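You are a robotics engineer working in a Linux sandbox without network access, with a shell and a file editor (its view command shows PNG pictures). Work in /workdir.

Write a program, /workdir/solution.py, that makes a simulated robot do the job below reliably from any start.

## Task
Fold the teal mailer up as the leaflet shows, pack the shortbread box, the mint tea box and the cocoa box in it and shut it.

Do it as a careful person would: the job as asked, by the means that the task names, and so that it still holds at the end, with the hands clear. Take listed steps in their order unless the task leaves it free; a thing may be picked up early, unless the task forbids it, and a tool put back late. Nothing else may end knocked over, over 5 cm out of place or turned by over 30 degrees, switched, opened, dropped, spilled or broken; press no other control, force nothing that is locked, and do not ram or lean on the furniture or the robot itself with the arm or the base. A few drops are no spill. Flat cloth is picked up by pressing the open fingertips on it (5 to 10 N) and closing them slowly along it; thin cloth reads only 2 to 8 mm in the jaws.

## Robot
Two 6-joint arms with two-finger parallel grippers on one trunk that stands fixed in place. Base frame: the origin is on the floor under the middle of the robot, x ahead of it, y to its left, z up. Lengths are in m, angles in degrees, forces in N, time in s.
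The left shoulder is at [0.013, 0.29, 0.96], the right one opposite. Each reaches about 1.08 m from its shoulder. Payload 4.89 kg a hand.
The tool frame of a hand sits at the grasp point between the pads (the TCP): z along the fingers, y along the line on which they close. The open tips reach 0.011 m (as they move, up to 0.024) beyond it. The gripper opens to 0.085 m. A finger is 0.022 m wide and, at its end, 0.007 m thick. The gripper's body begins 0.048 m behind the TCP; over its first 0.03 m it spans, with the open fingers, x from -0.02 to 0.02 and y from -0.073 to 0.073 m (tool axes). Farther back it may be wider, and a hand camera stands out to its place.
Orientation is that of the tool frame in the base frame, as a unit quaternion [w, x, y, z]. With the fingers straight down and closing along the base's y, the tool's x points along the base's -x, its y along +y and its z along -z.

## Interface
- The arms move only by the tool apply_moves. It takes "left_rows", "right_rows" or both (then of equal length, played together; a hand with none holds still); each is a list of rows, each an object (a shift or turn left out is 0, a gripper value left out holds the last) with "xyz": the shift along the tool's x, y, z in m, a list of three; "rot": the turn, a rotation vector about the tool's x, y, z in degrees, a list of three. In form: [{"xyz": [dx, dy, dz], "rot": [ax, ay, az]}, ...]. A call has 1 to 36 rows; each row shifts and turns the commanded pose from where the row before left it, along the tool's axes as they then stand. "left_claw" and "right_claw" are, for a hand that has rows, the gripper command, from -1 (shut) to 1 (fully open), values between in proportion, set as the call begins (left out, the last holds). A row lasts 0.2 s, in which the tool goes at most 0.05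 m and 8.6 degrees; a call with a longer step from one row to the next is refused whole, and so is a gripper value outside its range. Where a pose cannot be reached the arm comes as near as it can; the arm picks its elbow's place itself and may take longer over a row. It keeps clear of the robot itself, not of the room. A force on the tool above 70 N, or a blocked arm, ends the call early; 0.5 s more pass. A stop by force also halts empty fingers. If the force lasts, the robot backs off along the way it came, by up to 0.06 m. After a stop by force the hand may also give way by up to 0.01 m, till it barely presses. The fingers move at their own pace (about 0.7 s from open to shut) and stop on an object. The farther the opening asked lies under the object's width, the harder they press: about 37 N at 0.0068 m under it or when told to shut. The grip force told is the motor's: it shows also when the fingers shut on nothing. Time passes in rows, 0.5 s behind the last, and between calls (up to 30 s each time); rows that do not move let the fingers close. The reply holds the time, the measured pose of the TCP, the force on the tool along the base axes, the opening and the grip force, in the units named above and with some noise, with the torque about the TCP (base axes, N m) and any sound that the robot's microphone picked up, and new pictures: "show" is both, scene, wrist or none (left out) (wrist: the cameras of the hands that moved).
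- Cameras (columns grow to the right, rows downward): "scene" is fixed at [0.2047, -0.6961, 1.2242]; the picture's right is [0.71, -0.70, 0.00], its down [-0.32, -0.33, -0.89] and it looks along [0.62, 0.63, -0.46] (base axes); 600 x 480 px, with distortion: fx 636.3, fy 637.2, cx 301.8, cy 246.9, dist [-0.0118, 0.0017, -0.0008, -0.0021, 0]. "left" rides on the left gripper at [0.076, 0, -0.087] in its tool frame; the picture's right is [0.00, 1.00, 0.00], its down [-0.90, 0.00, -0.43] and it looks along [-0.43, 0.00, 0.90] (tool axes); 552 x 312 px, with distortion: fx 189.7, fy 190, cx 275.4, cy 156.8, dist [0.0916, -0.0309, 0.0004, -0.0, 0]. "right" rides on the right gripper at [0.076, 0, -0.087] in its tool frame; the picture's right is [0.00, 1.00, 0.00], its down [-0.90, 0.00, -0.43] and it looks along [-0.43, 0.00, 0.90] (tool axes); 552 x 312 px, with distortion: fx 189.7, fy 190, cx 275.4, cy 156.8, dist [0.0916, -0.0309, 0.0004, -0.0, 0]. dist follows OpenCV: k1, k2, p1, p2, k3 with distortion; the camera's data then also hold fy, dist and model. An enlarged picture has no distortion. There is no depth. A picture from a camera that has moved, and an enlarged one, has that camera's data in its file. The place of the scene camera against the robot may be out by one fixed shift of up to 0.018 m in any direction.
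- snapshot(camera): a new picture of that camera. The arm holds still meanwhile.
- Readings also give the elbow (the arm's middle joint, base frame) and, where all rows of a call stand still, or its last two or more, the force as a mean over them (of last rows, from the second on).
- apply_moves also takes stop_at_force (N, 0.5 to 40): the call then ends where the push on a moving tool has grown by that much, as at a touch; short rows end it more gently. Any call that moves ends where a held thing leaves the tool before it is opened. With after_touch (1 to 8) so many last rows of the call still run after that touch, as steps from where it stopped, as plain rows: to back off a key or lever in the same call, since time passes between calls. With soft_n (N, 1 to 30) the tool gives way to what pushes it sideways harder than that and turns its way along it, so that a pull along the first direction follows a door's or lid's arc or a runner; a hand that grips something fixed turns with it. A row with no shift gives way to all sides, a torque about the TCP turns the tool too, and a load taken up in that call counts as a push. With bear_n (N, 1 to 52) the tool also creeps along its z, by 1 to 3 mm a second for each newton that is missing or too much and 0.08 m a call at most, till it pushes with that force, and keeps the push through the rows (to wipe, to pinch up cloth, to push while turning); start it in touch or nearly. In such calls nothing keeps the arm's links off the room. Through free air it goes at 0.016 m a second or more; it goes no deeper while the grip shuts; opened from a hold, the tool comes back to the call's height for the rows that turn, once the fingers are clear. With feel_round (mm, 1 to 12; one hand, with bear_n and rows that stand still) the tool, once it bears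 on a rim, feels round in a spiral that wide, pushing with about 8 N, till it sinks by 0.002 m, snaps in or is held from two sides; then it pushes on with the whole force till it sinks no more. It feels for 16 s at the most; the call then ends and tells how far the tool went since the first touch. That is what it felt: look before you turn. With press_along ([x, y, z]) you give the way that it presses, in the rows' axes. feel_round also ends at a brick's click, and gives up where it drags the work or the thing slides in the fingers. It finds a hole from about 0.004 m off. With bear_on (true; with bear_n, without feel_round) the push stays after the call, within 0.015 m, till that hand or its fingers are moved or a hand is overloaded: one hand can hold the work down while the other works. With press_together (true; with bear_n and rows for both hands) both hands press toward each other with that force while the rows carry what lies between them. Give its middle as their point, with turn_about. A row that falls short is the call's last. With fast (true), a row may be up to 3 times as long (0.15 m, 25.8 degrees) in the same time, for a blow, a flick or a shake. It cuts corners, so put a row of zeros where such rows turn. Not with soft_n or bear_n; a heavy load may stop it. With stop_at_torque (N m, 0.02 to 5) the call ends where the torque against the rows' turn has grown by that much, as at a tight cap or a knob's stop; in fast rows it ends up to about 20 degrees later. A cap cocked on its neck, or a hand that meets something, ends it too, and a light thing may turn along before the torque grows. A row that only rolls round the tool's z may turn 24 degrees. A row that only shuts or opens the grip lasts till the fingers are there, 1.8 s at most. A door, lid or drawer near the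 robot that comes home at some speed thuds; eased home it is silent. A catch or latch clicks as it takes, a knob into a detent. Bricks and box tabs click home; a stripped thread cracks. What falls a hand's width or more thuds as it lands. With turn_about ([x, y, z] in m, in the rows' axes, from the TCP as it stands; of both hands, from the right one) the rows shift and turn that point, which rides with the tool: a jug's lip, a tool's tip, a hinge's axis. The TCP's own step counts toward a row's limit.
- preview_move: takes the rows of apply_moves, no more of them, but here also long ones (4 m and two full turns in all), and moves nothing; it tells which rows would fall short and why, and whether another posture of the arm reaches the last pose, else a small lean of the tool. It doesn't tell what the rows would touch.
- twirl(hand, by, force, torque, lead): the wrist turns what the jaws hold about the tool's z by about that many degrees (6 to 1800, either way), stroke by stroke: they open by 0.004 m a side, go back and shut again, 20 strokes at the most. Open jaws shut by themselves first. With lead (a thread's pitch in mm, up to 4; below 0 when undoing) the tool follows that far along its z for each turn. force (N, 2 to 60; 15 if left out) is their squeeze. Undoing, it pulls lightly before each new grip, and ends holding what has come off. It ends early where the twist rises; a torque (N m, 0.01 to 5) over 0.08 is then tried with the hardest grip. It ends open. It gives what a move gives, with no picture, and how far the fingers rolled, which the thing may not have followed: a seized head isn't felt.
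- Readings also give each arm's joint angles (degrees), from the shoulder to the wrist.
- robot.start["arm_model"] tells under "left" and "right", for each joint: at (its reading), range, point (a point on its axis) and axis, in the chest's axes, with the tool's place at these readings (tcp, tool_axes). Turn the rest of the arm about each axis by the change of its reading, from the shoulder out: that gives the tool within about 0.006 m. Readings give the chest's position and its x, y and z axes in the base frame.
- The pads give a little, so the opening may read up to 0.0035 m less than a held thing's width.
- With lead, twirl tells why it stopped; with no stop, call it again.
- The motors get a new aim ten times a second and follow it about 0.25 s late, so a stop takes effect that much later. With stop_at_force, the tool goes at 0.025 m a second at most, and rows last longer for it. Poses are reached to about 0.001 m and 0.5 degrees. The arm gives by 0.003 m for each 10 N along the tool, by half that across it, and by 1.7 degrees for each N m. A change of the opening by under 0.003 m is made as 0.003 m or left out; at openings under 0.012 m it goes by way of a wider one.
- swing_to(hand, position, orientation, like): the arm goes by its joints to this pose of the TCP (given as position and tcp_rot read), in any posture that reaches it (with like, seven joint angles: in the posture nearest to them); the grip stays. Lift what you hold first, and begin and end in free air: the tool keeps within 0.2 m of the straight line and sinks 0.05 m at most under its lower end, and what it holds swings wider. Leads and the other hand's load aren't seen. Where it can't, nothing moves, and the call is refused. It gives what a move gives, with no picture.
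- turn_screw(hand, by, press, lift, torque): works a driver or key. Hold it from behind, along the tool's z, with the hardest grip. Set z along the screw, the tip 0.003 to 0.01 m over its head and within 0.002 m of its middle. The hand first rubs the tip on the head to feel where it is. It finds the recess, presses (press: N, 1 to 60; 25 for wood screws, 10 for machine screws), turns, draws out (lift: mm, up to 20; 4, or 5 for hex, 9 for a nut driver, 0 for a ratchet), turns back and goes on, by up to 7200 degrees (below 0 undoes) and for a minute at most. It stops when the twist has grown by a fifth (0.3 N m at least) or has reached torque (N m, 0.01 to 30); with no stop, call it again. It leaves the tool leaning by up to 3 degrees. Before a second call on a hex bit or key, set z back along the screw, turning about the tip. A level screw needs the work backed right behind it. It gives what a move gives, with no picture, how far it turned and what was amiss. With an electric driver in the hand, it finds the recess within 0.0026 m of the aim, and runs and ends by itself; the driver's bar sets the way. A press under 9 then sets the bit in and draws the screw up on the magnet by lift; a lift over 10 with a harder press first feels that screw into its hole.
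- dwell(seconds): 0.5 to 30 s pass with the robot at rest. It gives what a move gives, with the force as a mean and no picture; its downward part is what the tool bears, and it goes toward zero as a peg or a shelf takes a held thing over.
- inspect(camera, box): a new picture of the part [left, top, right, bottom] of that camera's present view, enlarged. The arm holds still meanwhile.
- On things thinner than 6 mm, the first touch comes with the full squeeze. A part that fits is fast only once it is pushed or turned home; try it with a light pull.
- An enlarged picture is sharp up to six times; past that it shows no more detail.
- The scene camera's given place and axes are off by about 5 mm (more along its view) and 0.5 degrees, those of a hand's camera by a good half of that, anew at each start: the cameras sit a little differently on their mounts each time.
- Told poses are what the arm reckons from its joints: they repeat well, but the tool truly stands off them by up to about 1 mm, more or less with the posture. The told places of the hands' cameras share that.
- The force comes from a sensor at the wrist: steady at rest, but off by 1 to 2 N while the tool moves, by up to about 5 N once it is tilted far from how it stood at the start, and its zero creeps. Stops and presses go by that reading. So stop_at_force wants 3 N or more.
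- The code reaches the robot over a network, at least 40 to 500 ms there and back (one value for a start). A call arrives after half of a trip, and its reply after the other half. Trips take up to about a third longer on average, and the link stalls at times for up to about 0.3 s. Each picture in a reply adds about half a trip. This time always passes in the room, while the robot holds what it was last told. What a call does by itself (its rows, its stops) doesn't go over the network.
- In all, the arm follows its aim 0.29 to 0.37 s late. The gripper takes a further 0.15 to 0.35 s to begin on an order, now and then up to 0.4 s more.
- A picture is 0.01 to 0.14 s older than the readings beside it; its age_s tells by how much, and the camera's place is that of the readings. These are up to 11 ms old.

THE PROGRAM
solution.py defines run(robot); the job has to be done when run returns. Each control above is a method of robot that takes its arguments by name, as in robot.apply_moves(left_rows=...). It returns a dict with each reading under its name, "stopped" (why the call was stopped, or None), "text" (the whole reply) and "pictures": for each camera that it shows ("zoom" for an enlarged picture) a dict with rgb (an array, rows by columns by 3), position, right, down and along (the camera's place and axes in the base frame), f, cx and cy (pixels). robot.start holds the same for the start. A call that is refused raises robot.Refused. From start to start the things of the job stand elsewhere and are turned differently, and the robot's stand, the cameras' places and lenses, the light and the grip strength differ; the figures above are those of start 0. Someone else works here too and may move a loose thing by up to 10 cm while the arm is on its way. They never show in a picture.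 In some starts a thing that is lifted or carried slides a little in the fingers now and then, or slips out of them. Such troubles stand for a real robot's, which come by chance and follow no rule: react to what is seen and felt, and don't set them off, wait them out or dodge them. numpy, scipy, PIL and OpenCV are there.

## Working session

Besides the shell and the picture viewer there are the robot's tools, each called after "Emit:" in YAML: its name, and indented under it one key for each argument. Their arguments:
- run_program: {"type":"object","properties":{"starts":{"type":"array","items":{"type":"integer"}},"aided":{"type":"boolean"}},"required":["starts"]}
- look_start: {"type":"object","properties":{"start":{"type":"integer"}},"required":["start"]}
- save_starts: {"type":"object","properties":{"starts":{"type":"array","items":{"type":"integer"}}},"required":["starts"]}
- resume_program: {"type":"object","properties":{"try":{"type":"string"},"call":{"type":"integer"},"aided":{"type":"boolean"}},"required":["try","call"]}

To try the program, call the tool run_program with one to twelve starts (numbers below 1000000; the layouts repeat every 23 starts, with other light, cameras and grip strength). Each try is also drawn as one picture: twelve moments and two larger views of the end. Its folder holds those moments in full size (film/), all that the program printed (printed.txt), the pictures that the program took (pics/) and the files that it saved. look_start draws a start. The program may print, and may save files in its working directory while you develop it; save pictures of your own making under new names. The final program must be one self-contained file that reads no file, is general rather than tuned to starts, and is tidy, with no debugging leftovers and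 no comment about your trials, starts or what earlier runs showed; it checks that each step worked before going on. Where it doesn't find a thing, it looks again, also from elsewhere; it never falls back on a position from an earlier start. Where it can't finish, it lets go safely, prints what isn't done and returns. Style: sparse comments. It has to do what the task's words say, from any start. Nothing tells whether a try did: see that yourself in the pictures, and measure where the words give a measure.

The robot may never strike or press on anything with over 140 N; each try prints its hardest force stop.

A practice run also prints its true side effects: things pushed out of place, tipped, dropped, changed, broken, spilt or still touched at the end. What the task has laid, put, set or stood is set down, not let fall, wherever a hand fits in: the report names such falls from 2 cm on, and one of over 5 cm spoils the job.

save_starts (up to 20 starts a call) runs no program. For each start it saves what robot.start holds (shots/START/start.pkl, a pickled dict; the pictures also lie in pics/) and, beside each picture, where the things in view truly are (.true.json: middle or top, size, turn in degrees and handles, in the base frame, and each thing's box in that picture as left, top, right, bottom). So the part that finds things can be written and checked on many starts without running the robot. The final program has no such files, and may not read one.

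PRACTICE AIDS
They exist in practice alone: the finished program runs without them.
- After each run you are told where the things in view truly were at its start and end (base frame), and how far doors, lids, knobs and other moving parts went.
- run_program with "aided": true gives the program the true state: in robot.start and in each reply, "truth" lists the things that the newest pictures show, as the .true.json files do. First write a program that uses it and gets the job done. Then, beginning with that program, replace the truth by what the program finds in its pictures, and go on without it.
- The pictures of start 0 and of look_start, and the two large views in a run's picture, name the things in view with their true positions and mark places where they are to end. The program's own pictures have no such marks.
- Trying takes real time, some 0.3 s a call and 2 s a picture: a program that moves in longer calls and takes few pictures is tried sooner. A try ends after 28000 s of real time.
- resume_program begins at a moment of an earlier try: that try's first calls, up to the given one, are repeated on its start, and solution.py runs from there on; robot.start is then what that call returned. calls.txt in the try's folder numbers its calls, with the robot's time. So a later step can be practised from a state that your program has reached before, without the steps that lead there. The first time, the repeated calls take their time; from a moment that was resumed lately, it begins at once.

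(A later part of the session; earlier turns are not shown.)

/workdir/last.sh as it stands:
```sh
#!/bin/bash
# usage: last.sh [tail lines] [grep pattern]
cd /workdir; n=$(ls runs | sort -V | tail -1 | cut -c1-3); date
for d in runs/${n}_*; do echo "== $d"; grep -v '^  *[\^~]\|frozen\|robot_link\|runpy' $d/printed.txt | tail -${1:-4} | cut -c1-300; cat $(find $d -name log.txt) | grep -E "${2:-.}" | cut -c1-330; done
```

```bash
cd /workdir; ./last.sh 3 'survey|locate|lost|TRUE|FAILED|PACKED|cage|felt|slid|carried|lowered|set down|gripped' | sed -e 's/| L .*//' | cut -c1-250
```

```text
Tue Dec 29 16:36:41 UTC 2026
== runs/030_start0
  10.2 survey      [751.8, -72.1, -58.0] err [-0.2, -0.1, 0.0] 0.99 [-0.0, 569.84]
  21.7 gripped     41.6 7.4
  24.5 carried     41.6 7.2 [-0.5, -0.1, 0.7] None
  27.1 set down    0.54 41.6 6.6
  41.9 gripped     44.4 7.0
  44.8 carried     44.4 6.6 [-0.2, -0.1, -0.3] None
  47.6 set down    0.3 44.4 5.8
  50.7 cage        25.75 25
  58.1 felt        {1: -0.6, -1: 0.0} [-0.2, -0.1, 1.5] [0.0, 0.1, 2.7]
  69.4 slid        [2.3, 0.2, 5.0] [0.0, -0.2, -1.0] None
  73.5 locate      [643.1, -63.4, -84.9] err [0.1, 0.6, 0.1] 0.99
  73.5 cage        5.75 5
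  80.4 felt        {1: -0.3, -1: -1.5} [-1.0, -0.3, 3.7] [0.1, -0.1, -0.2]
  83.9 slid        [1.7, -1.2, 4.1] [-0.4, -0.2, -0.8] None
  88.0 locate      [610.9, -42.3, -91.9] err [-0.1, -0.3, 0.1] 0.98
  88.0 cage        2.75 2
  94.8 felt        {1: -1.9, -1: 0.1} [-0.1, -0.1, 0.8] [-1.1, 0.1, 3.3]
  96.6 slid        [-0.4, -0.7, -0.2] [-0.5, 0.2, -0.5] None
 100.7 locate      [604.9, -40.5, -89.8] err [-0.1, 0.5, 0.2] 0.98
 103.1 locate      [604.9, -40.5, -89.8] err [-0.1, 0.5, 0.2] 0.98
 103.1 TRUE        off [0. 0.] 0.0 tilt 0 | 
 149.7 locate      [599.3, -39.9, -89.7] err [0.3, 0.1, 0.3] bw=74/-0? l=4/1 0.98
 149.7 TRUE        off [0. 0.] 0.0 tilt 0 | 
 185.1 locate      [602.4, -40.4, -89.3] err [1.4, -0.4, -0.3] bw=75/-0? l=3/1 fw=78/0? 0.67
 185.1 locate      [602.4, -40.4, -89.3] err [1.4, -0.4, -0.3] bw=75/-0? l=3/1 fw=78/0? 0.67
 188.3 locate      [601.8, -40.3, -89.3] err [0.8, -0.3, -0.3] bw=75/-0? l=3/1 fw=90/0? 0.64
 188.3 locate      [601.8, -40.3, -89.3] err [0.8, -0.3, -0.3] bw=75/-0? l=3/1 fw=90/0? 0.64
lost
 188.3 TRUE        off [0. 0.] -0.0 tilt 0 | 
 232.6 locate      [602.5, -40.1, -89.3] err [1.5, -0.1, -0.3] bw=72/-0? l=3/1 fw=89/0? rfe=83/1 rbe=82/82 0.71
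 232.6 TRUE        off [0. 0.] -0.0 tilt 0 | rbe=82 
 276.8 locate      [602.7, -40.2, -89.3] err [0.7, -0.2, -0.3] bw=74/-0? l=3/1 fw=88/0? rfe=-1/1 rbe=82/82 lfe=83/0 lbe=81/80 0.7
 276.8 locate      [602.7, -40.2, -89.3] err [0.7, -0.2, -0.3] bw=74/-0? l=3/1 fw=88/0? rfe=-1/1 rbe=82/82 lfe=83/0 lbe=81/80 0.7
 279.9 locate      [602.4, -40.3, -89.3] err [0.4, -0.3, -0.3] bw=73/-0? l=3/1 fw=89/0? rfe=2/1? rbe=82/82 lfe=83/0? lbe=81/80 0.64
 279.9 locate      [602.4, -40.3, -89.3] err [0.4, -0.3, -0.3] bw=73/-0? l=3/1 fw=89/0? rfe=2/1? rbe=82/82 lfe=83/0? lbe=81/80 0.64
lost
 279.9 TRUE        off [0. 0.] -0.0 tilt 0 | lbe=80 rbe=82 
 312.9 locate      [602.8, -39.6, -89.5] err [0.8, 0.4, 0.5] bw=74/-0? l=2/1 fw=88/0? rfe=-1/1 rbe=82/82 lfe=83/0 lbe=80/80 lwt=45/43 low=-1/-0 0.7
 312.9 locate      [602.8, -39.6, -89.5] err [0.8, 0.4, 0.5] bw=74/-0? l=2/1 fw=88/0? rfe=-1/1 rbe=82/82 lfe=83/0 lbe=80/80 lwt=45/43 low=-1/-0 0.7
 316.1 locate      [602.5, -39.6, -89.4] err [0.5, 0.4, 0.6] bw=74/-0? l=2/1 fw=88/0? rfe=2/1 rbe=82/82 lfe=83/0? lbe=81/80 lwt=45/43 low=-1/-0? 0.61
 316.1 locate      [602.4, -39.6, -89.4] err [0.4, 0.4, 0.6] bw=74/-0? l=2/1 fw=86/0? rfe=0/1 rbe=82/82 lfe=83/0? lbe=81/80 lwt=45/43 low=-1/-0? 0.58
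lost
 316.1 TRUE        off [0. 0.] 0.0 tilt 0 | lbe=80 lwt=43 rbe=82 
 348.8 locate      [603.0, -39.5, -89.5] err [1.0, 0.5, -0.5] bw=73/-0? l=3/1 fw=85/0? rfe=1/1 rbe=82/82 lfe=83/0 lbe=80/80 lwt=45/43 low=-1/-0? rwt=42/0? row=0/0? 0.7
 348.8 TRUE        off [0. 0.] -0.0 tilt 0 | lbe=80 lwt=43 rbe=82 
 491.5 locate      [616.7, -39.4, -89.3] err [0.7, -0.4, -0.3] bw=74/-0? l=-15/1? fw=68/0? rfe=90/-18 rbe=90/82 lfe=90/-19 lbe=89/80 lwt=90/70 low=90/0 rwt=90/72 row=91/0? riw=90/0 liw=90/1 0.43
 491.5 locate      [622.0, -39.1, -89.4] err [6.0, -0.1, -0.4] bw=80/-0? l=-22/1? fw=90/0? rfe=90/-18 rbe=90/82 lfe=90/-19 lbe=90/80 lwt=90/70 low=90/0 rwt=90/72 row=92/0? riw=90/0 liw=90/1 0.41
 494.7 locate      [617.3, -39.7, -89.3] err [1.3, -0.7, -0.3] bw=75/-0? l=-17/-16 fw=83/0? rfe=90/-18? rbe=90/82 lfe=90/-19? lbe=90/80 lwt=90/70 low=89/0 rwt=90/72 row=91/0? riw=90/0 liw=90/1 0.36
 494.7 locate      [622.9, -39.6, -89.3] err [6.9, -0.6, -0.3] bw=82/-0? l=-25/-16 fw=90/0? rfe=90/-18? rbe=90/82 lfe=90/-19? lbe=90/80 lwt=90/70 low=89/0 rwt=90/72 row=91/0? riw=90/0 liw=90/1 0.35
lost
 494.7 TRUE        off [0. 0.] -0.0 tilt 0 | lbe=80 lfe?-19 lwt=70 l=-16 rbe=82 rfe?-18 rwt=72 
 508.3 locate      [622.2, -32.0, -91.4] err [6.2, 7.0, -2.4] bw=79/-0? l=-21/-16? fw=90/0? rfe=90/-18 rbe=82/82 lfe=90/-19 lbe=82/80 lwt=74/70 low=-1/0 rwt=72/72 row=85/0? riw=1/0 liw=6/1 0.39
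 508.3 locate      [616.0, -39.3, -89.3] err [-0.0, -0.3, -0.3] bw=72/-0? l=-14/-16? fw=69/0? rfe=90/-18 rbe=83/82 lfe=90/-19 lbe=80/80 lwt=70/70 low=-0/0 rwt=71/72 row=90/0? riw=0/0 liw=1/1 0.55
 511.6 locate      [621.2, -36.2, -90.2] err [5.2, 2.8, -1.2] bw=79/-0? l=-22/-16 fw=90/0? rfe=90/-18? rbe=81/82 lfe=90/-19? lbe=81/80 lwt=72/70 low=-3/0 rwt=72/72 row=90/0? riw=0/0 liw=6/1 0.44
 511.6 locate      [616.0, -39.4, -89.4] err [-0.0, -0.4, -0.4] bw=73/-0? l=-15/-16 fw=81/0? rfe=90/-18? rbe=83/82 lfe=90/-19? lbe=80/80 lwt=71/70 low=-1/0 rwt=72/72 row=90/0? riw=1/0 liw=1/1 0.5
lost
 511.6 TRUE        off [0. 0.] -0.0 tilt 0 | lbe=80 lfe?-19 lwt=70 l=-16 rbe=82 rfe?-18 rwt=72 
 580.1 locate      [618.8, -33.0, -84.2] err [-0.2, 0.0, -0.2] bw=75/-0? l=-11/-13 fw=73/0? rfe=90/-18 rbe=83/82? lfe=90/-19 lbe=80/80 lwt=70/70 low=-0/0 rwt=72/72? row=92/0? riw=0/0 liw=1/1 tf=55/1 rlw=93/9 0.44
 580.1 locate      [618.8, -33.0, -84.2] err [-0.2, 0.0, -0.2] bw=75/-0? l=-11/-13 fw=73/0? rfe=90/-18 rbe=83/82? lfe=90/-19 lbe=80/80 lwt=70/70 low=-0/0 rwt=72/72? row=92/0? riw=0/0 liw=1/1 tf=55/1 rlw=93/9 0.43
 584.3 locate      [618.4, -33.1, -84.3] err [-0.6, -0.1, -0.3] bw=75/-0? l=-12/-13 fw=86/0? rfe=90/-18? rbe=82/81 lfe=90/-19? lbe=79/80 lwt=70/70 low=-0/0 rwt=72/72 row=90/0? riw=1/0 liw=1/1 tf=55/1 rlw=96/9 0.35
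 584.3 locate      [619.2, -30.7, -83.9] err [0.2, 2.3, 0.1] bw=75/-0? l=-17/-13 fw=84/0? rfe=90/-18? rbe=81/81 lfe=90/-19? lbe=82/80 lwt=71/70 low=-1/0 rwt=72/72 row=87/0? riw=1/0 liw=4/1 tf=53/1 rlw=93/9 0.38
lost
 584.3 TRUE        off [0. 0.] -0.0 tilt 0 | lbe=80 lfe?-19 lwt=70 l=-13 rbe=81 rfe?-18 rlw=9 rwt=72 
 632.0 locate      [624.7, -41.0, -91.5] err [0.7, 1.0, -0.5] bw=74/-0? l=-9/-13? fw=68/0? rfe=90/-18 rbe=81/81 lfe=90/-19 lbe=81/80 lwt=71/70 low=-1/0? rwt=72/72 row=90/1 riw=0/0 liw=1/1 tf=2/1? rlw=9/9 llw=91/7 0.52
 632.0 locate      [624.9, -41.3, -91.3] err [0.9, 0.7, -0.3] bw=75/-0? l=-9/-13? fw=66/0? rfe=90/-18 rbe=81/81 lfe=90/-19 lbe=81/80 lwt=70/70 low=-1/0? rwt=72/72 row=90/1 riw=0/0 liw=1/1 tf=2/1? rlw=9/9 llw=91/7 0.48
 635.3 locate      [624.8, -41.2, -91.4] err [0.8, 0.8, -0.4] bw=75/-0? l=-10/-11 fw=81/0? rfe=90/-18? rbe=82/81 lfe=90/-19? lbe=80/80 lwt=71/70 low=-1/0? rwt=72/72 row=89/1 riw=0/0 liw=2/1 tf=1/1 rlw=9/9 llw=95/7 0.4
 635.3 locate      [624.8, -41.2, -91.4] err [0.8, 0.8, -0.4] bw=75/-0? l=-10/-11 fw=81/0? rfe=90/-18? rbe=82/81 lfe=90/-19? lbe=80/80 lwt=71/70 low=-1/0? rwt=72/72 row=90/1 riw=0/0 liw=2/1 tf=1/1 rlw=9/9 llw=95/7 0.4
lost
 635.3 TRUE        off [-0.  0.] 0.0 tilt 0 | lbe=80 lfe?-19 llw=7 lwt=70 l=-11 rbe=81 rfe?-18 rlw=9 rwt=72 
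 647.2 gripped     42.4 0.0
 668.3 gripped     44.4 7.0
 674.8 carried     44.4 7.1 [-0.9, 0.2, -0.2] None
 679.6 lowered     False [-0.5, -0.2, 0.0]
 681.6 set down    0.2 44.4 7.3
 690.2 locate      [624.0, -15.3, -94.1] err [1.0, 0.7, -0.1] bw=73/-0? l=-10/-11? fw=81/3 rfe=90/-18 rbe=80/66 lfe=90/-19 lbe=81/80 lwt=69/70? low=-1/0? rwt=72/72 row=0/2 riw=0/1 liw=2/1 tf=2/1? rlw=10/9 llw=9/7 0.59
 690.2 locate      [623.7, -14.8, -94.3] err [0.7, 1.2, -0.3] bw=72/-0? l=-9/-11? fw=81/3 rfe=90/-18 rbe=80/66 lfe=90/-19 lbe=81/80 lwt=70/70? low=-1/0? rwt=73/72 row=3/2 riw=0/1 liw=2/1 tf=2/1? rlw=9/9 llw=9/7 0.59
 693.6 locate      [623.5, -15.3, -94.3] err [0.5, 0.7, -0.3] bw=73/-0? l=-10/-12 fw=84/3? rfe=90/-18? rbe=80/66 lfe=90/-19 lbe=80/80 lwt=70/70 low=-1/0? rwt=73/72 row=1/2? riw=1/1 liw=2/1 tf=1/1 rlw=9/9 llw=8/7 0.56
 693.6 locate      [623.3, -14.9, -94.4] err [0.3, 1.1, -0.4] bw=73/-0? l=-10/-12 fw=87/3? rfe=90/-18? rbe=80/66 lfe=90/-19 lbe=80/80 lwt=70/70 low=-1/0? rwt=74/72 row=16/2? riw=1/1 liw=2/1 tf=1/1 rlw=9/9 llw=9/7 0.59
lost
 693.6 TRUE        off [0. 0.] 0.0 tilt 0 | fw?3 lbe=80 lfe=-19 llw=7 lwt=70 l=-12 rbe=66 rfe?-18 rlw=9 row?2 rwt=72 
PACKED shortbread [72.7  7.1 18. ] 3.0
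 706.5 gripped     44.4 8.9
 713.5 carried     44.4 8.4 [0.4, -0.5, -0.8] None
 718.6 lowered     False [0.5, -1.6, -0.4]
 720.7 set down    0.4 44.4 8.6
 729.5 locate      [616.9, -39.9, -88.9] err [0.9, 0.1, 0.1] bw=72/-0? l=-10/-12? fw=91/3? rfe=90/-18 rbe=66/66 lfe=-2/-19 lbe=79/65 lwt=70/70 low=-1/0 rwt=72/72 row=1/2? riw=3/1 liw=2/1 tf=3/1? rlw=10/9 llw=8/7 0.71
 729.5 TRUE        off [-0. -0.] -0.0 tilt 0 | fw?3 lbe=65 lfe=-19 llw=7 lwt=70 l?-12 rbe=66 rfe=-18 rlw=9 row?2 rwt=72 
PACKED mint tea [-70.8  13.2  21. ] -5.0
 741.7 gripped     59.6 6.6
 749.1 carried     59.6 6.1 [-1.1, -0.8, -0.1] None
 753.6 lowered     False [-0.2, -0.3, 1.0]
 755.1 set down    4.51 59.6 7.2
 764.1 locate      [616.7, -32.2, -89.9] err [0.7, -0.2, 0.1] bw=72/74? l=-10/-12? fw=94/3? rfe=-2/-18 rbe=66/66 lfe=-20/-19 lbe=66/65 lwt=70/70 low=-1/0 rwt=71/73 row=2/2? riw=4/1 liw=3/1 tf=4/1? rlw=10/9 llw=8/7 0.72
 764.1 TRUE        off [0. 0.] 0.0 tilt 0 | bw?74 fw?3 lbe=65 lfe=-19 llw=7 lwt=70 l?-12 rbe=66 rfe=-18 rlw=9 row?2 rwt=73 
PACKED cocoa [12. -8. 20.] 1.0
 816.8 locate      [608.5, -47.0, -87.4] err [1.5, 4.0, -0.4] bw=72/74? l=88/50 fw=99/3? rfe=-5/-18 rbe=66/65 lfe=-6/-19 lbe=65/64 lwt=71/70 low=-4/0? rwt=70/73? row=1/2? riw=-1/1 liw=2/1 tf=90/-59 rlw=9/7 llw=6/-37 0.28
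 816.8 locate      [607.7, -51.1, -86.9] err [0.7, -0.1, 0.1] bw=74/74? l=90/50 fw=96/3? rfe=-2/-18 rbe=66/65 lfe=-17/-19 lbe=65/64 lwt=70/70 low=-1/0? rwt=72/73? row=-0/2? riw=2/1 liw=2/1 tf=90/-59 rlw=9/7 llw=7/-37 0.37
 820.1 locate      [607.3, -51.4, -86.9] err [0.3, -0.4, 0.1] bw=81/74? l=91/50 fw=99/3? rfe=-5/-18? rbe=65/65 lfe=-18/-19? lbe=65/64 lwt=70/70 low=-1/0? rwt=74/72 row=1/1 riw=2/1 liw=3/1 tf=90/-59 rlw=8/7 llw=7/-37 0.54
 820.1 locate      [607.6, -52.8, -86.9] err [0.6, -1.8, 0.1] bw=82/74? l=91/50 fw=96/3? rfe=-7/-18? rbe=66/65 lfe=-19/-19? lbe=65/64 lwt=71/70 low=-4/0? rwt=73/72 row=-1/1 riw=5/1 liw=6/1 tf=90/-59 rlw=8/7 llw=7/-37 0.55
lost
 820.1 TRUE        off [0. 0.] -0.0 tilt 0 | bw?74 fw?3 lbe=64 lfe?-19 llw=-37 lwt=70 l=50 rbe=65 rfe?-18 rlw=7 rwt=72 tf=-59 
== runs/030_start13
   9.9 survey      [841.3, -57.4, 89.0] err [1.3, -0.4, 0.0] 0.99 [0.0, 570.23]
  22.8 gripped     41.6 6.3
  26.1 carried     41.6 6.7 [0.1, -0.4, -0.2] None
  28.7 set down    -0.16 41.6 6.7
  41.7 gripped     44.8 6.7
  44.3 carried     44.8 6.6 [-0.2, 0.1, -0.2] None
  46.9 set down    0.6 44.8 6.2
  60.7 gripped     44.8 6.7
  64.5 carried     44.8 7.2 [-1.0, 0.0, -1.3] None
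  67.3 set down    0.08 44.8 6.8
  70.5 cage        50.25 74
  77.1 felt        {1: 1.0, -1: -0.3} [-0.9, -0.6, 4.3] [-0.7, -0.3, 0.8]
 101.0 slid        [0.3, -0.7, 0.0] [-0.2, 0.4, -1.1] None
 105.8 locate      [653.7, -87.6, -27.7] err [-6.3, -32.6, -28.7] 0.03
 105.8 locate      [661.9, -54.9, 1.0] err [1.9, 0.1, -0.0] 0.96
 105.8 cage        39.0 39
 113.0 felt        {1: 0.8, -1: -0.3} [-1.6, -0.3, 6.4] [-1.2, 0.0, 2.0]
 131.4 slid        [0.0, 0.1, 0.4] [-0.6, 1.0, -0.6] None
 136.0 locate      [608.1, -45.8, -88.9] err [1.1, -0.8, 0.1] 0.97
 136.0 cage        2.75 2
 142.6 felt        {1: 0.8, -1: -1.6} [-1.4, -0.7, 6.3] [-0.7, 0.5, -0.6]
 144.3 slid        [0.7, -0.6, 0.6] [-0.2, -0.2, -0.6] None
 148.5 locate      [605.9, -42.8, -89.9] err [0.9, -0.8, 0.1] 0.98
 150.7 locate      [605.9, -42.8, -89.9] err [0.9, -0.8, 0.1] 0.98
 150.7 TRUE        off [0. 0.] 0.0 tilt 0 | 
 197.3 locate      [600.8, -42.1, -89.8] err [0.8, -0.1, 0.2] bw=75/-0? l=3/1 0.96
 197.3 TRUE        off [0. 0.] 0.0 tilt 0 | 
 233.3 locate      [603.4, -42.9, -89.2] err [2.4, -0.9, -0.2] bw=76/-0? l=2/1 fw=78/-2? 0.66
 233.3 locate      [603.4, -42.9, -89.2] err [2.4, -0.9, -0.2] bw=76/-0? l=2/1 fw=78/-2? 0.66
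 236.2 locate      [602.8, -42.8, -89.3] err [1.8, -0.8, -0.3] bw=76/-0? l=3/1 fw=91/-2? 0.63
 236.2 locate      [602.8, -42.8, -89.3] err [1.8, -0.8, -0.3] bw=76/-0? l=3/1 fw=91/-2? 0.64
lost
 236.2 TRUE        off [0. 0.] -0.0 tilt 0 | 
 278.9 locate      [603.7, -42.6, -89.2] err [1.7, -0.6, -0.2] bw=73/-0? l=2/1 fw=90/-2? rfe=83/-0 rbe=81/81 0.69
 278.9 locate      [603.7, -42.6, -89.2] err [1.7, -0.6, -0.2] bw=73/-0? l=2/1 fw=90/-2? rfe=83/-0 rbe=81/81 0.69
 281.7 locate      [603.1, -43.0, -89.3] err [1.1, -1.0, -0.3] bw=73/-0? l=2/1 fw=92/-2? rfe=83/-0 rbe=82/81 0.66
 281.7 locate      [603.1, -43.0, -89.3] err [1.1, -1.0, -0.3] bw=73/-0? l=2/1 fw=93/-2? rfe=83/-0 rbe=82/81 0.65
lost
 281.7 TRUE        off [0. 0.] -0.0 tilt 0 | rbe=81 
 326.1 locate      [603.8, -42.7, -89.2] err [1.8, -0.7, -0.2] bw=73/-0? l=2/1 fw=93/-2? rfe=-2/-0 rbe=80/81 lfe=83/1 lbe=82/82 0.68
 326.1 locate      [603.8, -42.7, -89.2] err [1.8, -0.7, -0.2] bw=73/-0? l=2/1 fw=93/-2? rfe=-2/-0 rbe=80/81 lfe=83/1 lbe=82/82 0.68
 329.0 locate      [603.4, -42.8, -89.3] err [1.4, -0.8, -0.3] bw=72/-0? l=2/1 fw=90/-2? rfe=2/-0 rbe=80/81 lfe=83/1? lbe=83/82 0.66
 329.0 locate      [603.4, -42.8, -89.3] err [1.4, -0.8, -0.3] bw=72/-0? l=2/1 fw=90/-2? rfe=2/-0 rbe=80/81 lfe=83/1? lbe=83/82 0.66
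lost
 329.0 TRUE        off [0. 0.] -0.0 tilt 0 | lbe=82 rbe=81 
 362.6 locate      [604.3, -42.0, -89.5] err [2.3, 0.0, 0.5] bw=73/-0? l=2/1 fw=89/-2? rfe=-1/-0 rbe=80/81 lfe=83/1 lbe=82/82 lwt=44/42 low=-1/-0 0.68
 362.6 locate      [604.3, -42.0, -89.5] err [2.3, 0.0, 0.5] bw=73/-0? l=2/1 fw=89/-2? rfe=-1/-0 rbe=80/81 lfe=83/1 lbe=82/82 lwt=44/42 low=-1/-0 0.68
 365.6 locate      [603.9, -42.3, -89.5] err [1.9, -0.3, 0.5] bw=73/-0? l=2/1 fw=89/-2? rfe=2/-0 rbe=81/81 lfe=83/1? lbe=83/82 lwt=45/42 low=-1/-0? 0.64
 365.6 locate      [603.9, -42.3, -89.5] err [1.9, -0.3, 0.5] bw=73/-0? l=2/1 fw=89/-2? rfe=2/-0 rbe=81/81 lfe=83/1? lbe=83/82 lwt=45/42 low=-1/-0? 0.64
lost
 365.6 TRUE        off [0. 0.] 0.0 tilt 0 | lbe=82 lwt=42 rbe=81 
 399.1 locate      [604.4, -42.1, -89.5] err [1.4, -0.1, -0.5] bw=73/-0? l=2/1 fw=88/-2? rfe=-1/-0 rbe=80/81 lfe=83/1 lbe=82/82 lwt=45/42? low=-2/-0? rwt=41/40 row=1/0? 0.71
 399.1 TRUE        off [0. 0.] -0.0 tilt 0 | lbe=82 lwt?42 rbe=81 rwt=40 
 540.2 locate      [619.0, -43.2, -90.0] err [2.0, -0.2, -0.0] bw=73/-0? l=-15/1? fw=68/-2? rfe=90/-35 rbe=89/81 lfe=90/-19 lbe=89/82 lwt=90/70 low=91/4 rwt=90/71 row=89/0? riw=90/1 liw=90/1 0.45
 540.2 locate      [623.3, -42.9, -90.0] err [6.3, 0.1, -0.0] bw=78/-0? l=-21/1? fw=90/-2? rfe=90/-35 rbe=90/81 lfe=90/-19 lbe=90/82 lwt=90/70 low=92/4 rwt=90/71 row=90/0? riw=90/1 liw=90/1 0.42
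 543.3 locate      [615.9, -39.7, -90.2] err [-1.1, 3.3, -0.2] bw=82/-0? l=-20/-16 fw=87/-2? rfe=90/-35? rbe=90/81 lfe=90/-19? lbe=89/82 lwt=90/70 low=92/4 rwt=90/71 row=85/0? riw=90/1 liw=90/1 0.16
 543.3 locate      [624.0, -43.7, -89.8] err [7.0, -0.7, 0.2] bw=80/-0? l=-24/-16 fw=90/-2? rfe=90/-35? rbe=90/81 lfe=90/-19? lbe=90/82 lwt=90/70 low=91/4 rwt=90/71 row=90/0? riw=90/1 liw=90/1 0.39
< truncated lines 162-297 >
...D shortbread [69.  -1.8 18. ] -1.0
 640.7 gripped     44.8 4.6
 647.5 carried     44.8 3.9 [-0.4, -0.1, -0.4] None
 649.8 lowered     True [-0.3, -0.2, -1.0]
 651.5 set down    48.0 44.8 4.4
 660.0 locate      [682.4, -0.9, -90.7] err [0.4, 63.1, -0.7] bw=76/-0? l=-13/-14? fw=80/2 rfe=90/-36 rbe=76/74 lfe=90/-22 lbe=80/79 lwt=70/71 low=5/4 rwt=72/72? row=86/1? riw=1/1 liw=1/1 tf=2/1? rlw=18/18 llw=8/8 0.14
 660.0 locate      [682.2, -65.9, -89.1] err [0.2, -1.9, 0.9] bw=74/-0? l=-12/-14? fw=67/2 rfe=90/-36 rbe=76/74 lfe=90/-22 lbe=80/79 lwt=72/71 low=6/4 rwt=73/72? row=87/1? riw=2/1 liw=1/1 tf=2/1? rlw=19/18 llw=7/8 0.54
 662.9 locate      [670.7, 0.8, -100.4] err [-11.3, 64.8, -10.4] bw=65/-0? l=-15/-14 fw=88/2? rfe=90/-36? rbe=74/74 lfe=90/-22? lbe=80/79 lwt=71/71 low=5/4? rwt=72/72 row=86/1 riw=1/1 liw=1/1 tf=3/1 rlw=18/18 llw=1/8 0.19
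 662.9 locate      [682.3, -65.4, -89.4] err [0.3, -1.4, 0.6] bw=75/-0? l=-14/-14 fw=82/2? rfe=90/-36? rbe=75/74 lfe=90/-22? lbe=80/79 lwt=72/71 low=5/4? rwt=55/72 row=65/1 riw=-14/1 liw=2/1 tf=1/1 rlw=18/18 llw=7/8 0.47
lost
 662.9 TRUE        off [0. 0.] 0.0 tilt 0 | fw?2 lbe=79 lfe?-22 llw=8 low?4 lwt=71 l=-14 rbe=74 rfe?-36 rlw=18 rwt=72 
PACKED mint tea [-95. -23.  41.] -85.0
 674.3 gripped     59.6 5.7
 682.4 carried     59.6 6.0 [-0.3, -0.3, 0.3] None
 686.8 lowered     False [-0.4, -0.1, 0.1]
 688.8 set down    0.91 59.6 5.9
 697.6 locate      [681.4, -58.3, -89.7] err [-0.6, -1.3, 0.3] bw=73/76? l=-12/-14? fw=82/2 rfe=90/-36 rbe=77/74 lfe=90/-22 lbe=80/79 lwt=73/71 low=8/4? rwt=73/73 row=1/1? riw=2/1 liw=1/1 tf=2/1? rlw=18/18 llw=6/8 0.74
 697.6 TRUE        off [0. 0.] 0.0 tilt 0 | bw?76 fw=2 lbe=79 lfe=-22 llw=8 low?4 lwt=71 l?-14 rbe=74 rfe=-36 rlw=18 rwt=73 
PACKED cocoa [ 8. -8. 20.] 0.0
 747.2 locate      [679.6, -66.6, -89.7] err [-0.4, -1.6, 0.3] bw=71/76? l=91/62 fw=2/2 rfe=-37/-36 rbe=74/66 lfe=-21/-22 lbe=79/79? lwt=73/70 low=9/4? rwt=73/73? row=0/1? riw=1/1 liw=2/1 tf=90/-18 rlw=18/-2 llw=8/-37 0.6
 747.2 locate      [679.6, -66.6, -89.7] err [-0.4, -1.6, 0.3] bw=69/76? l=91/62 fw=2/2 rfe=-37/-36 rbe=74/66 lfe=-21/-22 lbe=79/79? lwt=73/70 low=9/4? rwt=73/73? row=0/1? riw=1/1 liw=2/1 tf=90/-18 rlw=18/-2 llw=8/-37 0.61
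 750.2 locate      [679.4, -66.1, -89.7] err [-0.6, -1.1, 0.3] bw=73/76? l=91/62 fw=2/2? rfe=-36/-36? rbe=74/66 lfe=-22/-22? lbe=79/79 lwt=71/70 low=17/4? rwt=73/72 row=-0/0 riw=2/1 liw=1/1 tf=90/-18 rlw=17/-2 llw=8/-37 0.77
 750.2 TRUE        off [0. 0.] 0.0 tilt 0 | bw?76 fw?2 lbe=79 lfe?-22 llw=-37 low?4 lwt=70 l=62 rbe=66 rfe?-36 rlw=-2 rwt=72 tf=-18 
== runs/030_start5
   9.8 survey      [777.4, -161.2, -1.8] err [0.4, -0.2, 0.2] 0.98 [-0.0, 569.59]
  21.3 gripped     41.6 6.8
  23.4 carried     41.6 6.1 [0.4, 0.4, 0.1] None
  26.0 set down    0.04 41.6 6.1
  38.7 gripped     44.7 5.5
  41.9 carried     44.7 5.3 [0.9, -0.3, 0.3] None
  44.6 set down    0.0 44.7 5.8
  56.4 gripped     44.7 5.4
  59.8 carried     44.7 5.8 [0.8, 0.0, -0.2] None
  62.6 set down    -0.2 44.7 5.6
  65.8 cage        45.5 45
  72.5 felt        {1: 0.0, -1: -0.1} [0.1, -0.2, 0.6] [-0.4, 0.3, 5.1]
  92.5 slid        [0.9, -0.5, 1.0] [1.0, 0.0, 0.1] None
  96.6 locate      [610.6, -52.1, -90.2] err [10.6, 64.9, -30.2] 0.12
  96.6 locate      [599.8, -117.0, -60.1] err [-0.2, 0.0, -0.1] 0.99
  96.6 cage        20.75 20
 103.1 felt        {1: -0.3, -1: -0.8} [0.5, 0.2, 1.3] [0.8, -0.3, 1.0]
 111.9 slid        [1.5, -0.2, 0.0] [1.8, 0.2, 1.5] None
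 116.0 locate      [585.7, -51.9, -82.5] err [-0.3, 0.1, -0.5] 0.98
 116.0 cage        4.75 4
 122.3 felt        {1: -0.2, -1: -1.2} [0.5, 0.3, 1.7] [0.9, -0.4, 1.0]
 125.3 slid        [0.7, -0.2, -0.3] [0.2, -0.8, 2.2] None
 129.3 locate      [594.7, -43.8, -87.9] err [-0.3, 0.2, 0.1] 0.98
 129.3 cage        2.75 2
 135.7 felt        {1: -0.1, -1: -0.8} [0.3, -0.1, 1.1] [1.5, 0.0, 0.5]
 137.6 slid        [0.1, -0.8, 1.2] [0.2, -0.4, 0.4] None
 141.7 locate      [600.8, -42.2, -90.2] err [-0.2, -0.2, -0.2] 0.98
 143.8 locate      [600.8, -42.2, -90.2] err [-0.2, -0.2, -0.2] 0.98
 143.8 TRUE        off [0. 0.] 0.0 tilt 1 | 
 189.4 locate      [596.6, -42.0, -89.9] err [-0.4, 0.0, 0.1] bw=75/-0? l=4/1 0.97
 189.4 TRUE        off [0. 0.] 0.0 tilt 0 | 
 224.5 locate      [599.7, -41.9, -89.3] err [0.7, 0.1, -0.3] bw=75/-0? l=3/1 fw=78/0? 0.67
 224.5 locate      [599.7, -41.9, -89.3] err [0.7, 0.1, -0.3] bw=75/-0? l=3/1 fw=78/0? 0.67
 227.2 locate      [599.2, -42.3, -89.3] err [0.2, -0.3, -0.3] bw=75/-0? l=3/1 fw=91/0? 0.63
 227.2 locate      [599.2, -42.3, -89.4] err [0.2, -0.3, -0.4] bw=75/-0? l=3/1 fw=91/0? 0.63
lost
 227.2 TRUE        off [ 0. -0.] -0.0 tilt 0 | rfe=3 
 268.2 locate      [600.1, -41.8, -89.3] err [1.1, 0.2, -0.3] bw=71/-0? l=3/1 fw=90/0? rfe=83/3 rbe=81/81 0.69
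 268.2 locate      [600.1, -41.8, -89.3] err [1.1, 0.2, -0.3] bw=71/-0? l=3/1 fw=90/0? rfe=83/3 rbe=81/81 0.69
 271.1 locate      [599.6, -41.8, -89.3] err [0.6, 0.2, -0.3] bw=71/-0? l=2/1 fw=93/0? rfe=83/3 rbe=83/81 0.66
 271.1 locate      [599.6, -41.8, -89.3] err [0.6, 0.2, -0.3] bw=71/-0? l=2/1 fw=93/0? rfe=83/3 rbe=83/81 0.66
lost
 271.1 TRUE        off [ 0. -0.] -0.0 tilt 0 | rbe=81 rfe=3 
 314.1 locate      [600.1, -41.8, -89.3] err [0.1, 0.2, -0.3] bw=73/-0? l=3/1 fw=93/0? rfe=3/3 rbe=81/81 lfe=83/0 lbe=82/80 0.68
 314.1 locate      [600.1, -41.8, -89.3] err [0.1, 0.2, -0.3] bw=73/-0? l=3/1 fw=91/0? rfe=-1/3 rbe=81/81 lfe=83/0 lbe=82/80 0.68
 316.9 locate      [599.6, -42.0, -89.3] err [-0.4, -0.0, -0.3] bw=73/-0? l=3/1 fw=90/0? rfe=3/3 rbe=81/81 lfe=83/0? lbe=82/80 0.63
 316.9 locate      [599.6, -42.1, -89.3] err [-0.4, -0.1, -0.3] bw=73/-0? l=3/1 fw=90/0? rfe=3/3 rbe=81/81 lfe=83/0? lbe=82/80 0.63
lost
 316.9 TRUE        off [-0. -0.] -0.0 tilt 0 | lbe=80 rbe=81 rfe=3 
 347.8 locate      [600.2, -41.9, -89.4] err [0.2, 0.1, -0.4] bw=73/-0? l=3/1 fw=89/0? rfe=-0/3 rbe=81/81 lfe=83/-0 lbe=81/80 lwt=44/42 low=-1/0? 0.69
 347.8 locate      [600.2, -41.9, -89.4] err [0.2, 0.1, -0.4] bw=73/-0? l=3/1 fw=89/0? rfe=-0/3 rbe=81/81 lfe=83/-0 lbe=81/80 lwt=44/42 low=-1/0? 0.69
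 350.7 locate      [600.0, -42.1, -89.4] err [0.0, -0.1, -0.4] bw=73/-0? l=3/1 fw=89/0? rfe=2/3 rbe=81/81 lfe=83/-0? lbe=81/80 lwt=44/42 low=-1/0? 0.63
 350.7 locate      [600.0, -42.1, -89.4] err [0.0, -0.1, -0.4] bw=73/-0? l=3/1 fw=89/0? rfe=2/3 rbe=81/81 lfe=83/-0? lbe=81/80 lwt=44/42 low=-1/0? 0.63
lost
 350.7 TRUE        off [-0. -0.] -0.0 tilt 0 | lbe=80 lwt=42 rbe=81 rfe=3 
 382.0 locate      [600.5, -41.7, -89.4] err [0.5, 0.3, -0.4] bw=73/-0? l=3/1 fw=87/0? rfe=1/3 rbe=80/81 lfe=83/-0 lbe=81/80 lwt=44/42 low=-1/0? rwt=41/0? row=-0/0? 0.7
 382.0 locate      [600.5, -41.7, -89.4] err [0.5, 0.3, -0.4] bw=73/-0? l=3/1 fw=87/0? rfe=1/3 rbe=80/81 lfe=83/-0 lbe=81/80 lwt=44/42 low=-1/0? rwt=41/0? row=-0/0? 0.7
 385.0 locate      [600.3, -42.3, -89.3] err [0.3, -0.3, -0.3] bw=73/-0? l=3/1 fw=87/0? rfe=2/3 rbe=81/81 lfe=83/-0? lbe=80/80 lwt=44/42 low=-1/0? rwt=41/39 row=-0/0? 0.6
 385.0 locate      [600.3, -42.3, -89.3] err [0.3, -0.3, -0.3] bw=73/-0? l=3/1 fw=87/0? rfe=2/3 rbe=81/81 lfe=83/-0? lbe=80/80 lwt=44/42 low=-1/0? rwt=41/39 row=-0/0? 0.59
lost
 385.0 TRUE        off [-0. -0.] -0.0 tilt 0 | lbe=80 lwt=42 rbe=81 rfe=3 rwt=39 
 524.2 locate      [613.9, -40.7, -89.1] err [-0.1, -0.7, -0.1] bw=72/-0? l=-16/1? fw=69/0? rfe=90/-34 rbe=89/81 lfe=90/-21 lbe=89/80 lwt=90/70 low=90/4 rwt=90/70 row=90/0? riw=90/1 liw=90/1 0.47
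 524.2 locate      [618.6, -40.6, -89.1] err [4.6, -0.6, -0.1] bw=77/-0? l=-22/1? fw=90/0? rfe=90/-34 rbe=90/81 lfe=90/-21 lbe=90/80 lwt=90/70 low=90/4 rwt=90/70 row=90/0? riw=90/1 liw=90/1 0.4
 527.1 locate      [614.8, -40.5, -89.2] err [0.8, -0.5, -0.2] bw=73/-0? l=-17/-17 fw=81/0? rfe=90/-34? rbe=90/81 lfe=90/-21? lbe=89/80 lwt=90/70 low=90/4 rwt=90/70 row=90/0? riw=90/1 liw=90/1 0.39
 527.1 locate      [620.7, -40.6, -89.1] err [6.7, -0.6, -0.1] bw=81/-0? l=-26/-17 fw=90/0? rfe=90/-34? rbe=90/81 lfe=90/-21? lbe=90/80 lwt=90/70 low=90/4 rwt=90/70 row=90/0? riw=90/1 liw=90/1 0.35
lost
 527.1 TRUE        off [-0.  0.] -0.0 tilt 0 | lbe=80 lfe?-21 low=4 lwt=70 l=-17 rbe=81 rfe?-34 rwt=70 
 540.1 locate      [616.7, -36.1, -90.3] err [2.7, 3.9, -1.3] bw=74/-0? l=-18/-17? fw=90/0? rfe=90/-34 rbe=80/81 lfe=90/-21 lbe=83/80 lwt=71/70 low=2/4 rwt=69/70 row=86/0? riw=1/1 liw=6/1 0.48
 540.1 locate      [613.8, -40.3, -89.2] err [-0.2, -0.3, -0.2] bw=71/-0? l=-15/-17? fw=69/0? rfe=90/-34 rbe=82/81 lfe=90/-21 lbe=81/80 lwt=71/70 low=3/4 rwt=68/70 row=89/0? riw=-0/1 liw=1/1 0.57
 543.0 locate      [616.4, -41.6, -88.8] err [2.4, -1.6, 0.2] bw=75/-0? l=-19/-17 fw=90/0? rfe=90/-34? rbe=81/81 lfe=90/-21? lbe=79/80 lwt=69/70 low=8/4 rwt=70/70 row=90/0? riw=1/1 liw=-2/1 0.51
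 543.0 locate      [613.8, -41.1, -89.1] err [-0.2, -1.1, -0.1] bw=71/-0? l=-15/-17 fw=85/0? rfe=90/-34? rbe=81/81 lfe=90/-21? lbe=79/80 lwt=71/70 low=9/4 rwt=70/70 row=89/0? riw=1/1 liw=2/1 0.51
lost
 543.0 TRUE        off [-0.  0.] -0.0 tilt 0 | lbe=80 lfe?-21 low=4 lwt=70 l=-17 rbe=81 rfe?-34 rwt=70 
 608.5 locate      [619.0, -34.1, -82.9] err [0.0, -0.1, 0.1] bw=74/-0? l=-11/-14 fw=74/0? rfe=90/-34 rbe=81/81? lfe=90/-21 lbe=81/80 lwt=70/70 low=2/4 rwt=69/70? row=89/0? riw=0/1 liw=3/1 tf=55/1 rlw=93/8 0.48
 608.5 locate      [619.0, -33.7, -82.8] err [0.0, 0.3, 0.2] bw=74/-0? l=-11/-14 fw=74/0? rfe=90/-34 rbe=81/81? lfe=90/-21 lbe=81/80 lwt=69/70 low=2/4 rwt=69/70? row=89/0? riw=0/1 liw=5/1 tf=55/1 rlw=92/8 0.49
 612.3 locate      [619.2, -35.4, -82.6] err [0.2, -1.4, 0.4] bw=75/-0? l=-16/-14 fw=86/0? rfe=90/-34? rbe=82/81 lfe=90/-21? lbe=79/80 lwt=69/70 low=3/4 rwt=70/70 row=90/0? riw=1/1 liw=1/1 tf=53/1 rlw=94/8 0.46
 612.3 locate      [619.5, -36.9, -82.3] err [0.5, -2.9, 0.7] bw=75/-0? l=-16/-14 fw=85/0? rfe=90/-34? rbe=83/81 lfe=90/-21? lbe=78/80 lwt=70/70 low=6/4 rwt=70/70 row=91/0? riw=1/1 liw=-2/1 tf=53/1 rlw=94/8 0.44
lost
 612.3 TRUE        off [0. 0.] 0.0 tilt 0 | lbe=80 lfe?-21 low=4 lwt=70 l=-14 rbe=81 rfe?-34 rlw=8 rwt=70 
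 657.1 locate      [625.7, -39.8, -89.5] err [0.7, 0.2, -0.5] bw=74/-0? l=-12/-14? fw=67/0? rfe=90/-34 rbe=81/81 lfe=90/-21 lbe=80/79 lwt=71/70 low=3/4 rwt=68/70 row=90/0? riw=0/1 liw=0/1 tf=2/1? rlw=9/8 llw=88/8 0.52
 657.1 locate      [625.7, -39.8, -89.5] err [0.7, 0.2, -0.5] bw=74/-0? l=-12/-14? fw=67/0? rfe=90/-34 rbe=81/81 lfe=90/-21 lbe=80/79 lwt=71/70 low=3/4 rwt=68/70 row=90/0? riw=0/1 liw=0/1 tf=2/1? rlw=9/8 llw=88/8 0.52
 661.0 locate      [625.2, -41.3, -89.3] err [0.2, -1.3, -0.3] bw=74/-0? l=-11/-14 fw=80/0? rfe=90/-34? rbe=82/81 lfe=90/-21? lbe=79/79 lwt=70/70 low=7/4 rwt=69/70 row=90/0? riw=1/1 liw=-2/1 tf=1/1 rlw=10/8 llw=94/8 0.49
 661.0 locate      [625.2, -41.3, -89.3] err [0.2, -1.3, -0.3] bw=74/-0? l=-11/-14 fw=80/0? rfe=90/-34? rbe=82/81 lfe=90/-21? lbe=79/79 lwt=71/70 low=7/4 rwt=69/70 row=90/0? riw=1/1 liw=-2/1 tf=1/1 rlw=10/8 llw=94/8 0.49
lost
 661.0 TRUE        off [ 0. -0.] -0.0 tilt 0 | lbe=79 lfe?-21 llw=8 low=4 lwt=70 l=-14 rbe=81 rfe?-34 rlw=8 rwt=70 
 673.2 gripped     44.7 6.3
 682.3 carried     44.7 6.4 [-0.2, -0.8, -0.9] None
 687.1 lowered     False [-0.3, 0.0, -1.1]
 689.0 set down    0.2 44.7 6.3
 697.9 locate      [625.2, -13.1, -93.4] err [0.2, -0.1, -0.4] bw=72/76? l=-12/-14? fw=67/11 rfe=90/-34 rbe=81/66 lfe=90/-21 lbe=81/79 lwt=70/70? low=3/4? rwt=69/70 row=81/0 riw=1/1 liw=2/1 tf=3/1? rlw=10/8 llw=9/8 0.52
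 697.9 locate      [625.1, -13.1, -93.5] err [0.1, -0.1, -0.5] bw=72/76? l=-12/-14? fw=67/11 rfe=90/-34 rbe=81/66 lfe=90/-21 lbe=81/79 lwt=70/70? low=3/4? rwt=70/70 row=82/0 riw=2/1 liw=2/1 tf=3/1? rlw=10/8 llw=9/8 0.52
 701.0 locate      [624.8, -13.1, -93.6] err [-0.2, -0.1, -0.6] bw=72/76? l=-12/-14 fw=83/11? rfe=90/-34? rbe=81/66 lfe=90/-21 lbe=81/79 lwt=70/69 low=3/4? rwt=67/70 row=83/0? riw=-1/1 liw=2/1 tf=1/1 rlw=9/8 llw=8/8 0.5
 701.0 locate      [624.8, -13.1, -93.6] err [-0.2, -0.1, -0.6] bw=72/76? l=-12/-14 fw=83/11? rfe=90/-34? rbe=81/66 lfe=90/-21 lbe=81/79 lwt=71/69 low=3/4? rwt=68/70 row=83/0? riw=-1/1 liw=2/1 tf=1/1 rlw=9/8 llw=8/8 0.5
lost
 701.0 TRUE        off [0. 0.] -0.0 tilt 0 | bw?76 fw?11 lbe=79 lfe=-21 llw=8 low?4 lwt=69 l=-14 rbe=66 rfe?-34 rlw=8 rwt=70 
PACKED shortbread [73.7  6.9 18. ] 4.0
 712.3 gripped     44.7 6.5
 719.3 carried     44.7 7.3 [1.3, 0.1, 0.0] None
 724.1 lowered     False [1.4, -0.8, 0.4]
 726.1 set down    0.0 44.7 6.7
 734.8 locate      [618.7, -22.0, -96.1] err [-6.3, 114.0, -9.1] bw=76/76? l=-12/-14 fw=84/11 rfe=90/-34 rbe=67/66 lfe=-21/-21 lbe=79/79? lwt=69/14 low=3/4? rwt=70/70? row=82/0? riw=1/1 liw=1/-1 tf=2/1 rlw=8/8 llw=8/8 0.18
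 734.8 locate      [595.7, -148.3, -105.4] err [-29.3, -12.3, -18.4] bw=75/76? l=-11/-14 fw=83/11 rfe=90/-34 rbe=66/66 lfe=-19/-21 lbe=79/79? lwt=69/14 low=3/4? rwt=70/70? row=83/0? riw=1/1 liw=1/-1 tf=2/1 rlw=8/8 llw=8/8 0.06
 737.8 locate      [616.6, -28.9, -93.9] err [-8.4, 107.1, -6.9] bw=73/73 l=-15/-14 fw=84/11 rfe=90/-34 rbe=68/66 lfe=-20/-21? lbe=79/79? lwt=69/14? low=3/4? rwt=70/70? row=79/1 riw=1/1 liw=1/-1 tf=1/1 rlw=8/8 llw=8/8 0.17
 737.8 locate      [585.7, -145.7, -99.6] err [-39.3, -9.7, -12.6] bw=69/73 l=-15/-14 fw=83/11 rfe=90/-34 rbe=68/66 lfe=-21/-21? lbe=79/79? lwt=70/14? low=5/4? rwt=60/70? row=71/1 riw=-8/1 liw=1/-1 tf=1/1 rlw=8/8 llw=7/8 0.09
lost
 737.8 TRUE        off [0. 0.] -0.0 tilt 0 | bw=73 fw=11 lbe?79 lfe?-21 llw=8 low?4 lwt?14 l=-14 rbe=66 rfe=-34 rlw=8 rwt?70 
PACKED mint tea [-166.6   11.7   26. ] -6.0
 750.9 gripped     59.5 5.4
 758.7 carried     59.5 5.7 [0.0, -0.5, -0.9] None
 763.1 lowered     False [0.1, -0.4, -1.1]
 765.0 set down    1.41 59.5 6.0
 773.9 locate      [623.6, -119.5, -88.2] err [-0.4, -0.5, -0.2] bw=70/73? l=-11/-14 fw=11/11 rfe=-34/-34 rbe=67/66 lfe=-20/-21 lbe=80/79? lwt=70/16 low=1/4? rwt=65/70? row=2/1? riw=6/1 liw=-1/-1 tf=3/1 rlw=10/8 llw=9/8 0.75
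 773.9 TRUE        off [0. 0.] 0.0 tilt 0 | bw?73 fw=11 lbe?79 lfe=-21 llw=8 low?4 lwt=16 l=-14 rbe=66 rfe=-34 rlw=8 rwt?70 
PACKED cocoa [17.7 -7.6 20. ] 1.0
 822.5 locate      [626.8, -121.5, -93.3] err [-0.2, -0.5, -0.3] bw=78/73? l=93/55 fw=11/11 rfe=-34/-34 rbe=66/64 lfe=-21/-21 lbe=80/79? lwt=15/16? low=1/4? rwt=67/70? row=2/1 riw=4/1 liw=-1/-1 tf=90/-25 rlw=14/-2 llw=8/-28 0.58
 822.5 locate      [626.8, -121.5, -93.3] err [-0.2, -0.5, -0.3] bw=77/73? l=93/55 fw=11/11 rfe=-34/-34 rbe=66/64 lfe=-21/-21 lbe=80/79? lwt=15/16? low=1/4? rwt=67/70? row=2/1 riw=4/1 liw=-1/-1 tf=90/-25 rlw=14/-2 llw=8/-28 0.59
 825.6 locate      [626.8, -121.2, -93.2] err [-0.2, -0.2, -0.2] bw=71/73 l=85/55 fw=9/11 rfe=-34/-34? rbe=66/64 lfe=-19/-21? lbe=80/79? lwt=16/16? low=1/4? rwt=68/70 row=1/1 riw=3/1 liw=-1/-1 tf=90/-25 rlw=6/-2 llw=7/-28 0.68
 825.6 locate      [626.8, -121.2, -93.2] err [-0.2, -0.2, -0.2] bw=71/73 l=89/55 fw=9/11 rfe=-34/-34? rbe=66/64 lfe=-19/-21? lbe=80/79? lwt=16/16? low=1/4? rwt=68/70 row=1/1 riw=3/1 liw=-1/-1 tf=90/-25 rlw=8/-2 llw=7/-28 0.68
lost
 825.6 TRUE        off [-0.  0.] -0.0 tilt 0 | bw=73 fw=11 lbe?79 lfe?-21 llw=-28 low?4 lwt?16 l=55 rbe=64 rfe?-34 rlw=-2 rwt=70 tf=-25 
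```

```bash
cd /workdir; grep -E 'seesaw|held  |back|front' runs/030_start0/log.txt | head -9 | cut -c1-260; grep -E 'front' runs/0{18,19,20,21}*/log.txt | cut -c1-250 | head -4; grep -n "front_wall" -A14 runs/020_start19/solution.py | head -18; awk '$2>145 && $2<186' runs/030_start0/calls.txt | tr '\n' ';'
```

```text
 111.5 seesaw      off [0. 0.] 0.0 tilt 0 | | L [-0. -0.  0.] 85 R [ 1.  1. -4.] 0 
 118.5 held        off [0. 0.] 0.0 tilt 0 | | L [-3. -1. 35.] 86 R [ 2.  1. -5.] 0 
 120.7 back 30     off [0. 0.] 0.0 tilt 0 | | L [-3. -1. 36.] 86 R [ 3.  1. -5.] 0 
 126.2 back up     off [0. 0.] 0.0 tilt 0 | | L [-3. -1. 36.] 86 R [ 1.  2. -2.] 0 
 139.1 back over   off [0. 0.] 0.0 tilt 0 | | L [-3. -1. 35.] 86 R [1. 6. 1.] 0 
 147.0 back        off [0. 0.] 0.0 tilt 0 | | L [ 0. -0. -0.] 85 R [ 1. -0.  0.] 0 
 174.1 front over  off [0. 0.] 0.0 tilt 0 | | L [-1. -5. 30.] 47 R [ 1. -2.  0.] 85 
 179.2 front       off [0. 0.] 0.0 tilt 0 | | L [-1. -6. 30.] 47 R [-0. -0.  1.] 85 
 359.3 ears held   off [0. 0.] -0.0 tilt 0 | lbe=80 lwt=43 rbe=82 | L [ 1. -1. -1.] 85 R [ 3. -6. 24.] 3 
runs/019_start19/log.txt:  90.9 front over  off [1. 0.] 1.0 tilt 0 | bw=26 fw=135 lfe=-2 rfe=-2 rlw?41 | L [-3.  0. 28.] 47 R [ 1. -6.  2.] 0 
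runs/019_start19/log.txt:  96.8 front       off [1. 0.] 1.0 tilt 0 | bw=26 fw=80 rlw?41 | L [-3. -1. 31.] 48 R [-0.  1.  0.] 0 
runs/020_start19/log.txt: 113.8 front over  off [1. 2.] 0.0 tilt 0 | bw=75 fw=135 rlw?17 | L [-3. -5. 30.] 47 R [ 2. -4.  3.] 0 
runs/020_start19/log.txt: 120.5 front       off [1. 2.] 0.0 tilt 0 | bw=75 fw=80 rlw?17 | L [-3. -5. 31.] 47 R [-1.  1.  0.] 0 
247:    def front_wall(self, over=142):
248-        def pusher(angle):
249-            return hand((60, -WALL_Y - 45 * cos(angle), 1.5 + 45 * sin(angle)), 38, 90, corner=(-11, 0))
250-
251-        self.hold(LEFT, hand((30, 12, CARD), width=45), 45)
252-        start = pusher(-28)
253-        self.go(RIGHT, [shifted(start, dy=-35, dz=110), shifted(start, dy=-35), start])
254-        self.go(RIGHT, [pusher(a) for a in arc(-28, over - 4)], step=8)
255-        self.arms.dwell(7)
256-        self.note('front over')
257-        self.go(RIGHT, [pusher(a) for a in arc(over - 4, 66)] + [shifted(pusher(66), dy=-30, dz=70), STANDBY], step=20)
258-        self.note('front')
259-
260-    def ear(self, side, end):
261-        """Swings the front (end -1) or back (end +1) ear in, pushing low so that its wall stays up."""
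--
366:    f.back_wall(); f.relocate(); f.front_wall(); f.let_go(LEFT)
367-    for side in (RIGHT, LEFT):
67 147.0 s apply_moves;68 149.7 s apply_moves;69 149.9 s snapshot;70 150.3 s snapshot;71 150.8 s snapshot;72 153.7 s apply_moves;73 154.9 s apply_moves;74 156.8 s apply_moves;75 159.6 s apply_moves;76 166.3 s apply_moves;77 174.1 s dwell;78 179.2 s apply_moves;79 180.4 s apply_moves;80 182.5 s apply_moves;81 185.1 s apply_moves;82 185.4 s snapshot;83 185.8 s snapshot;
```

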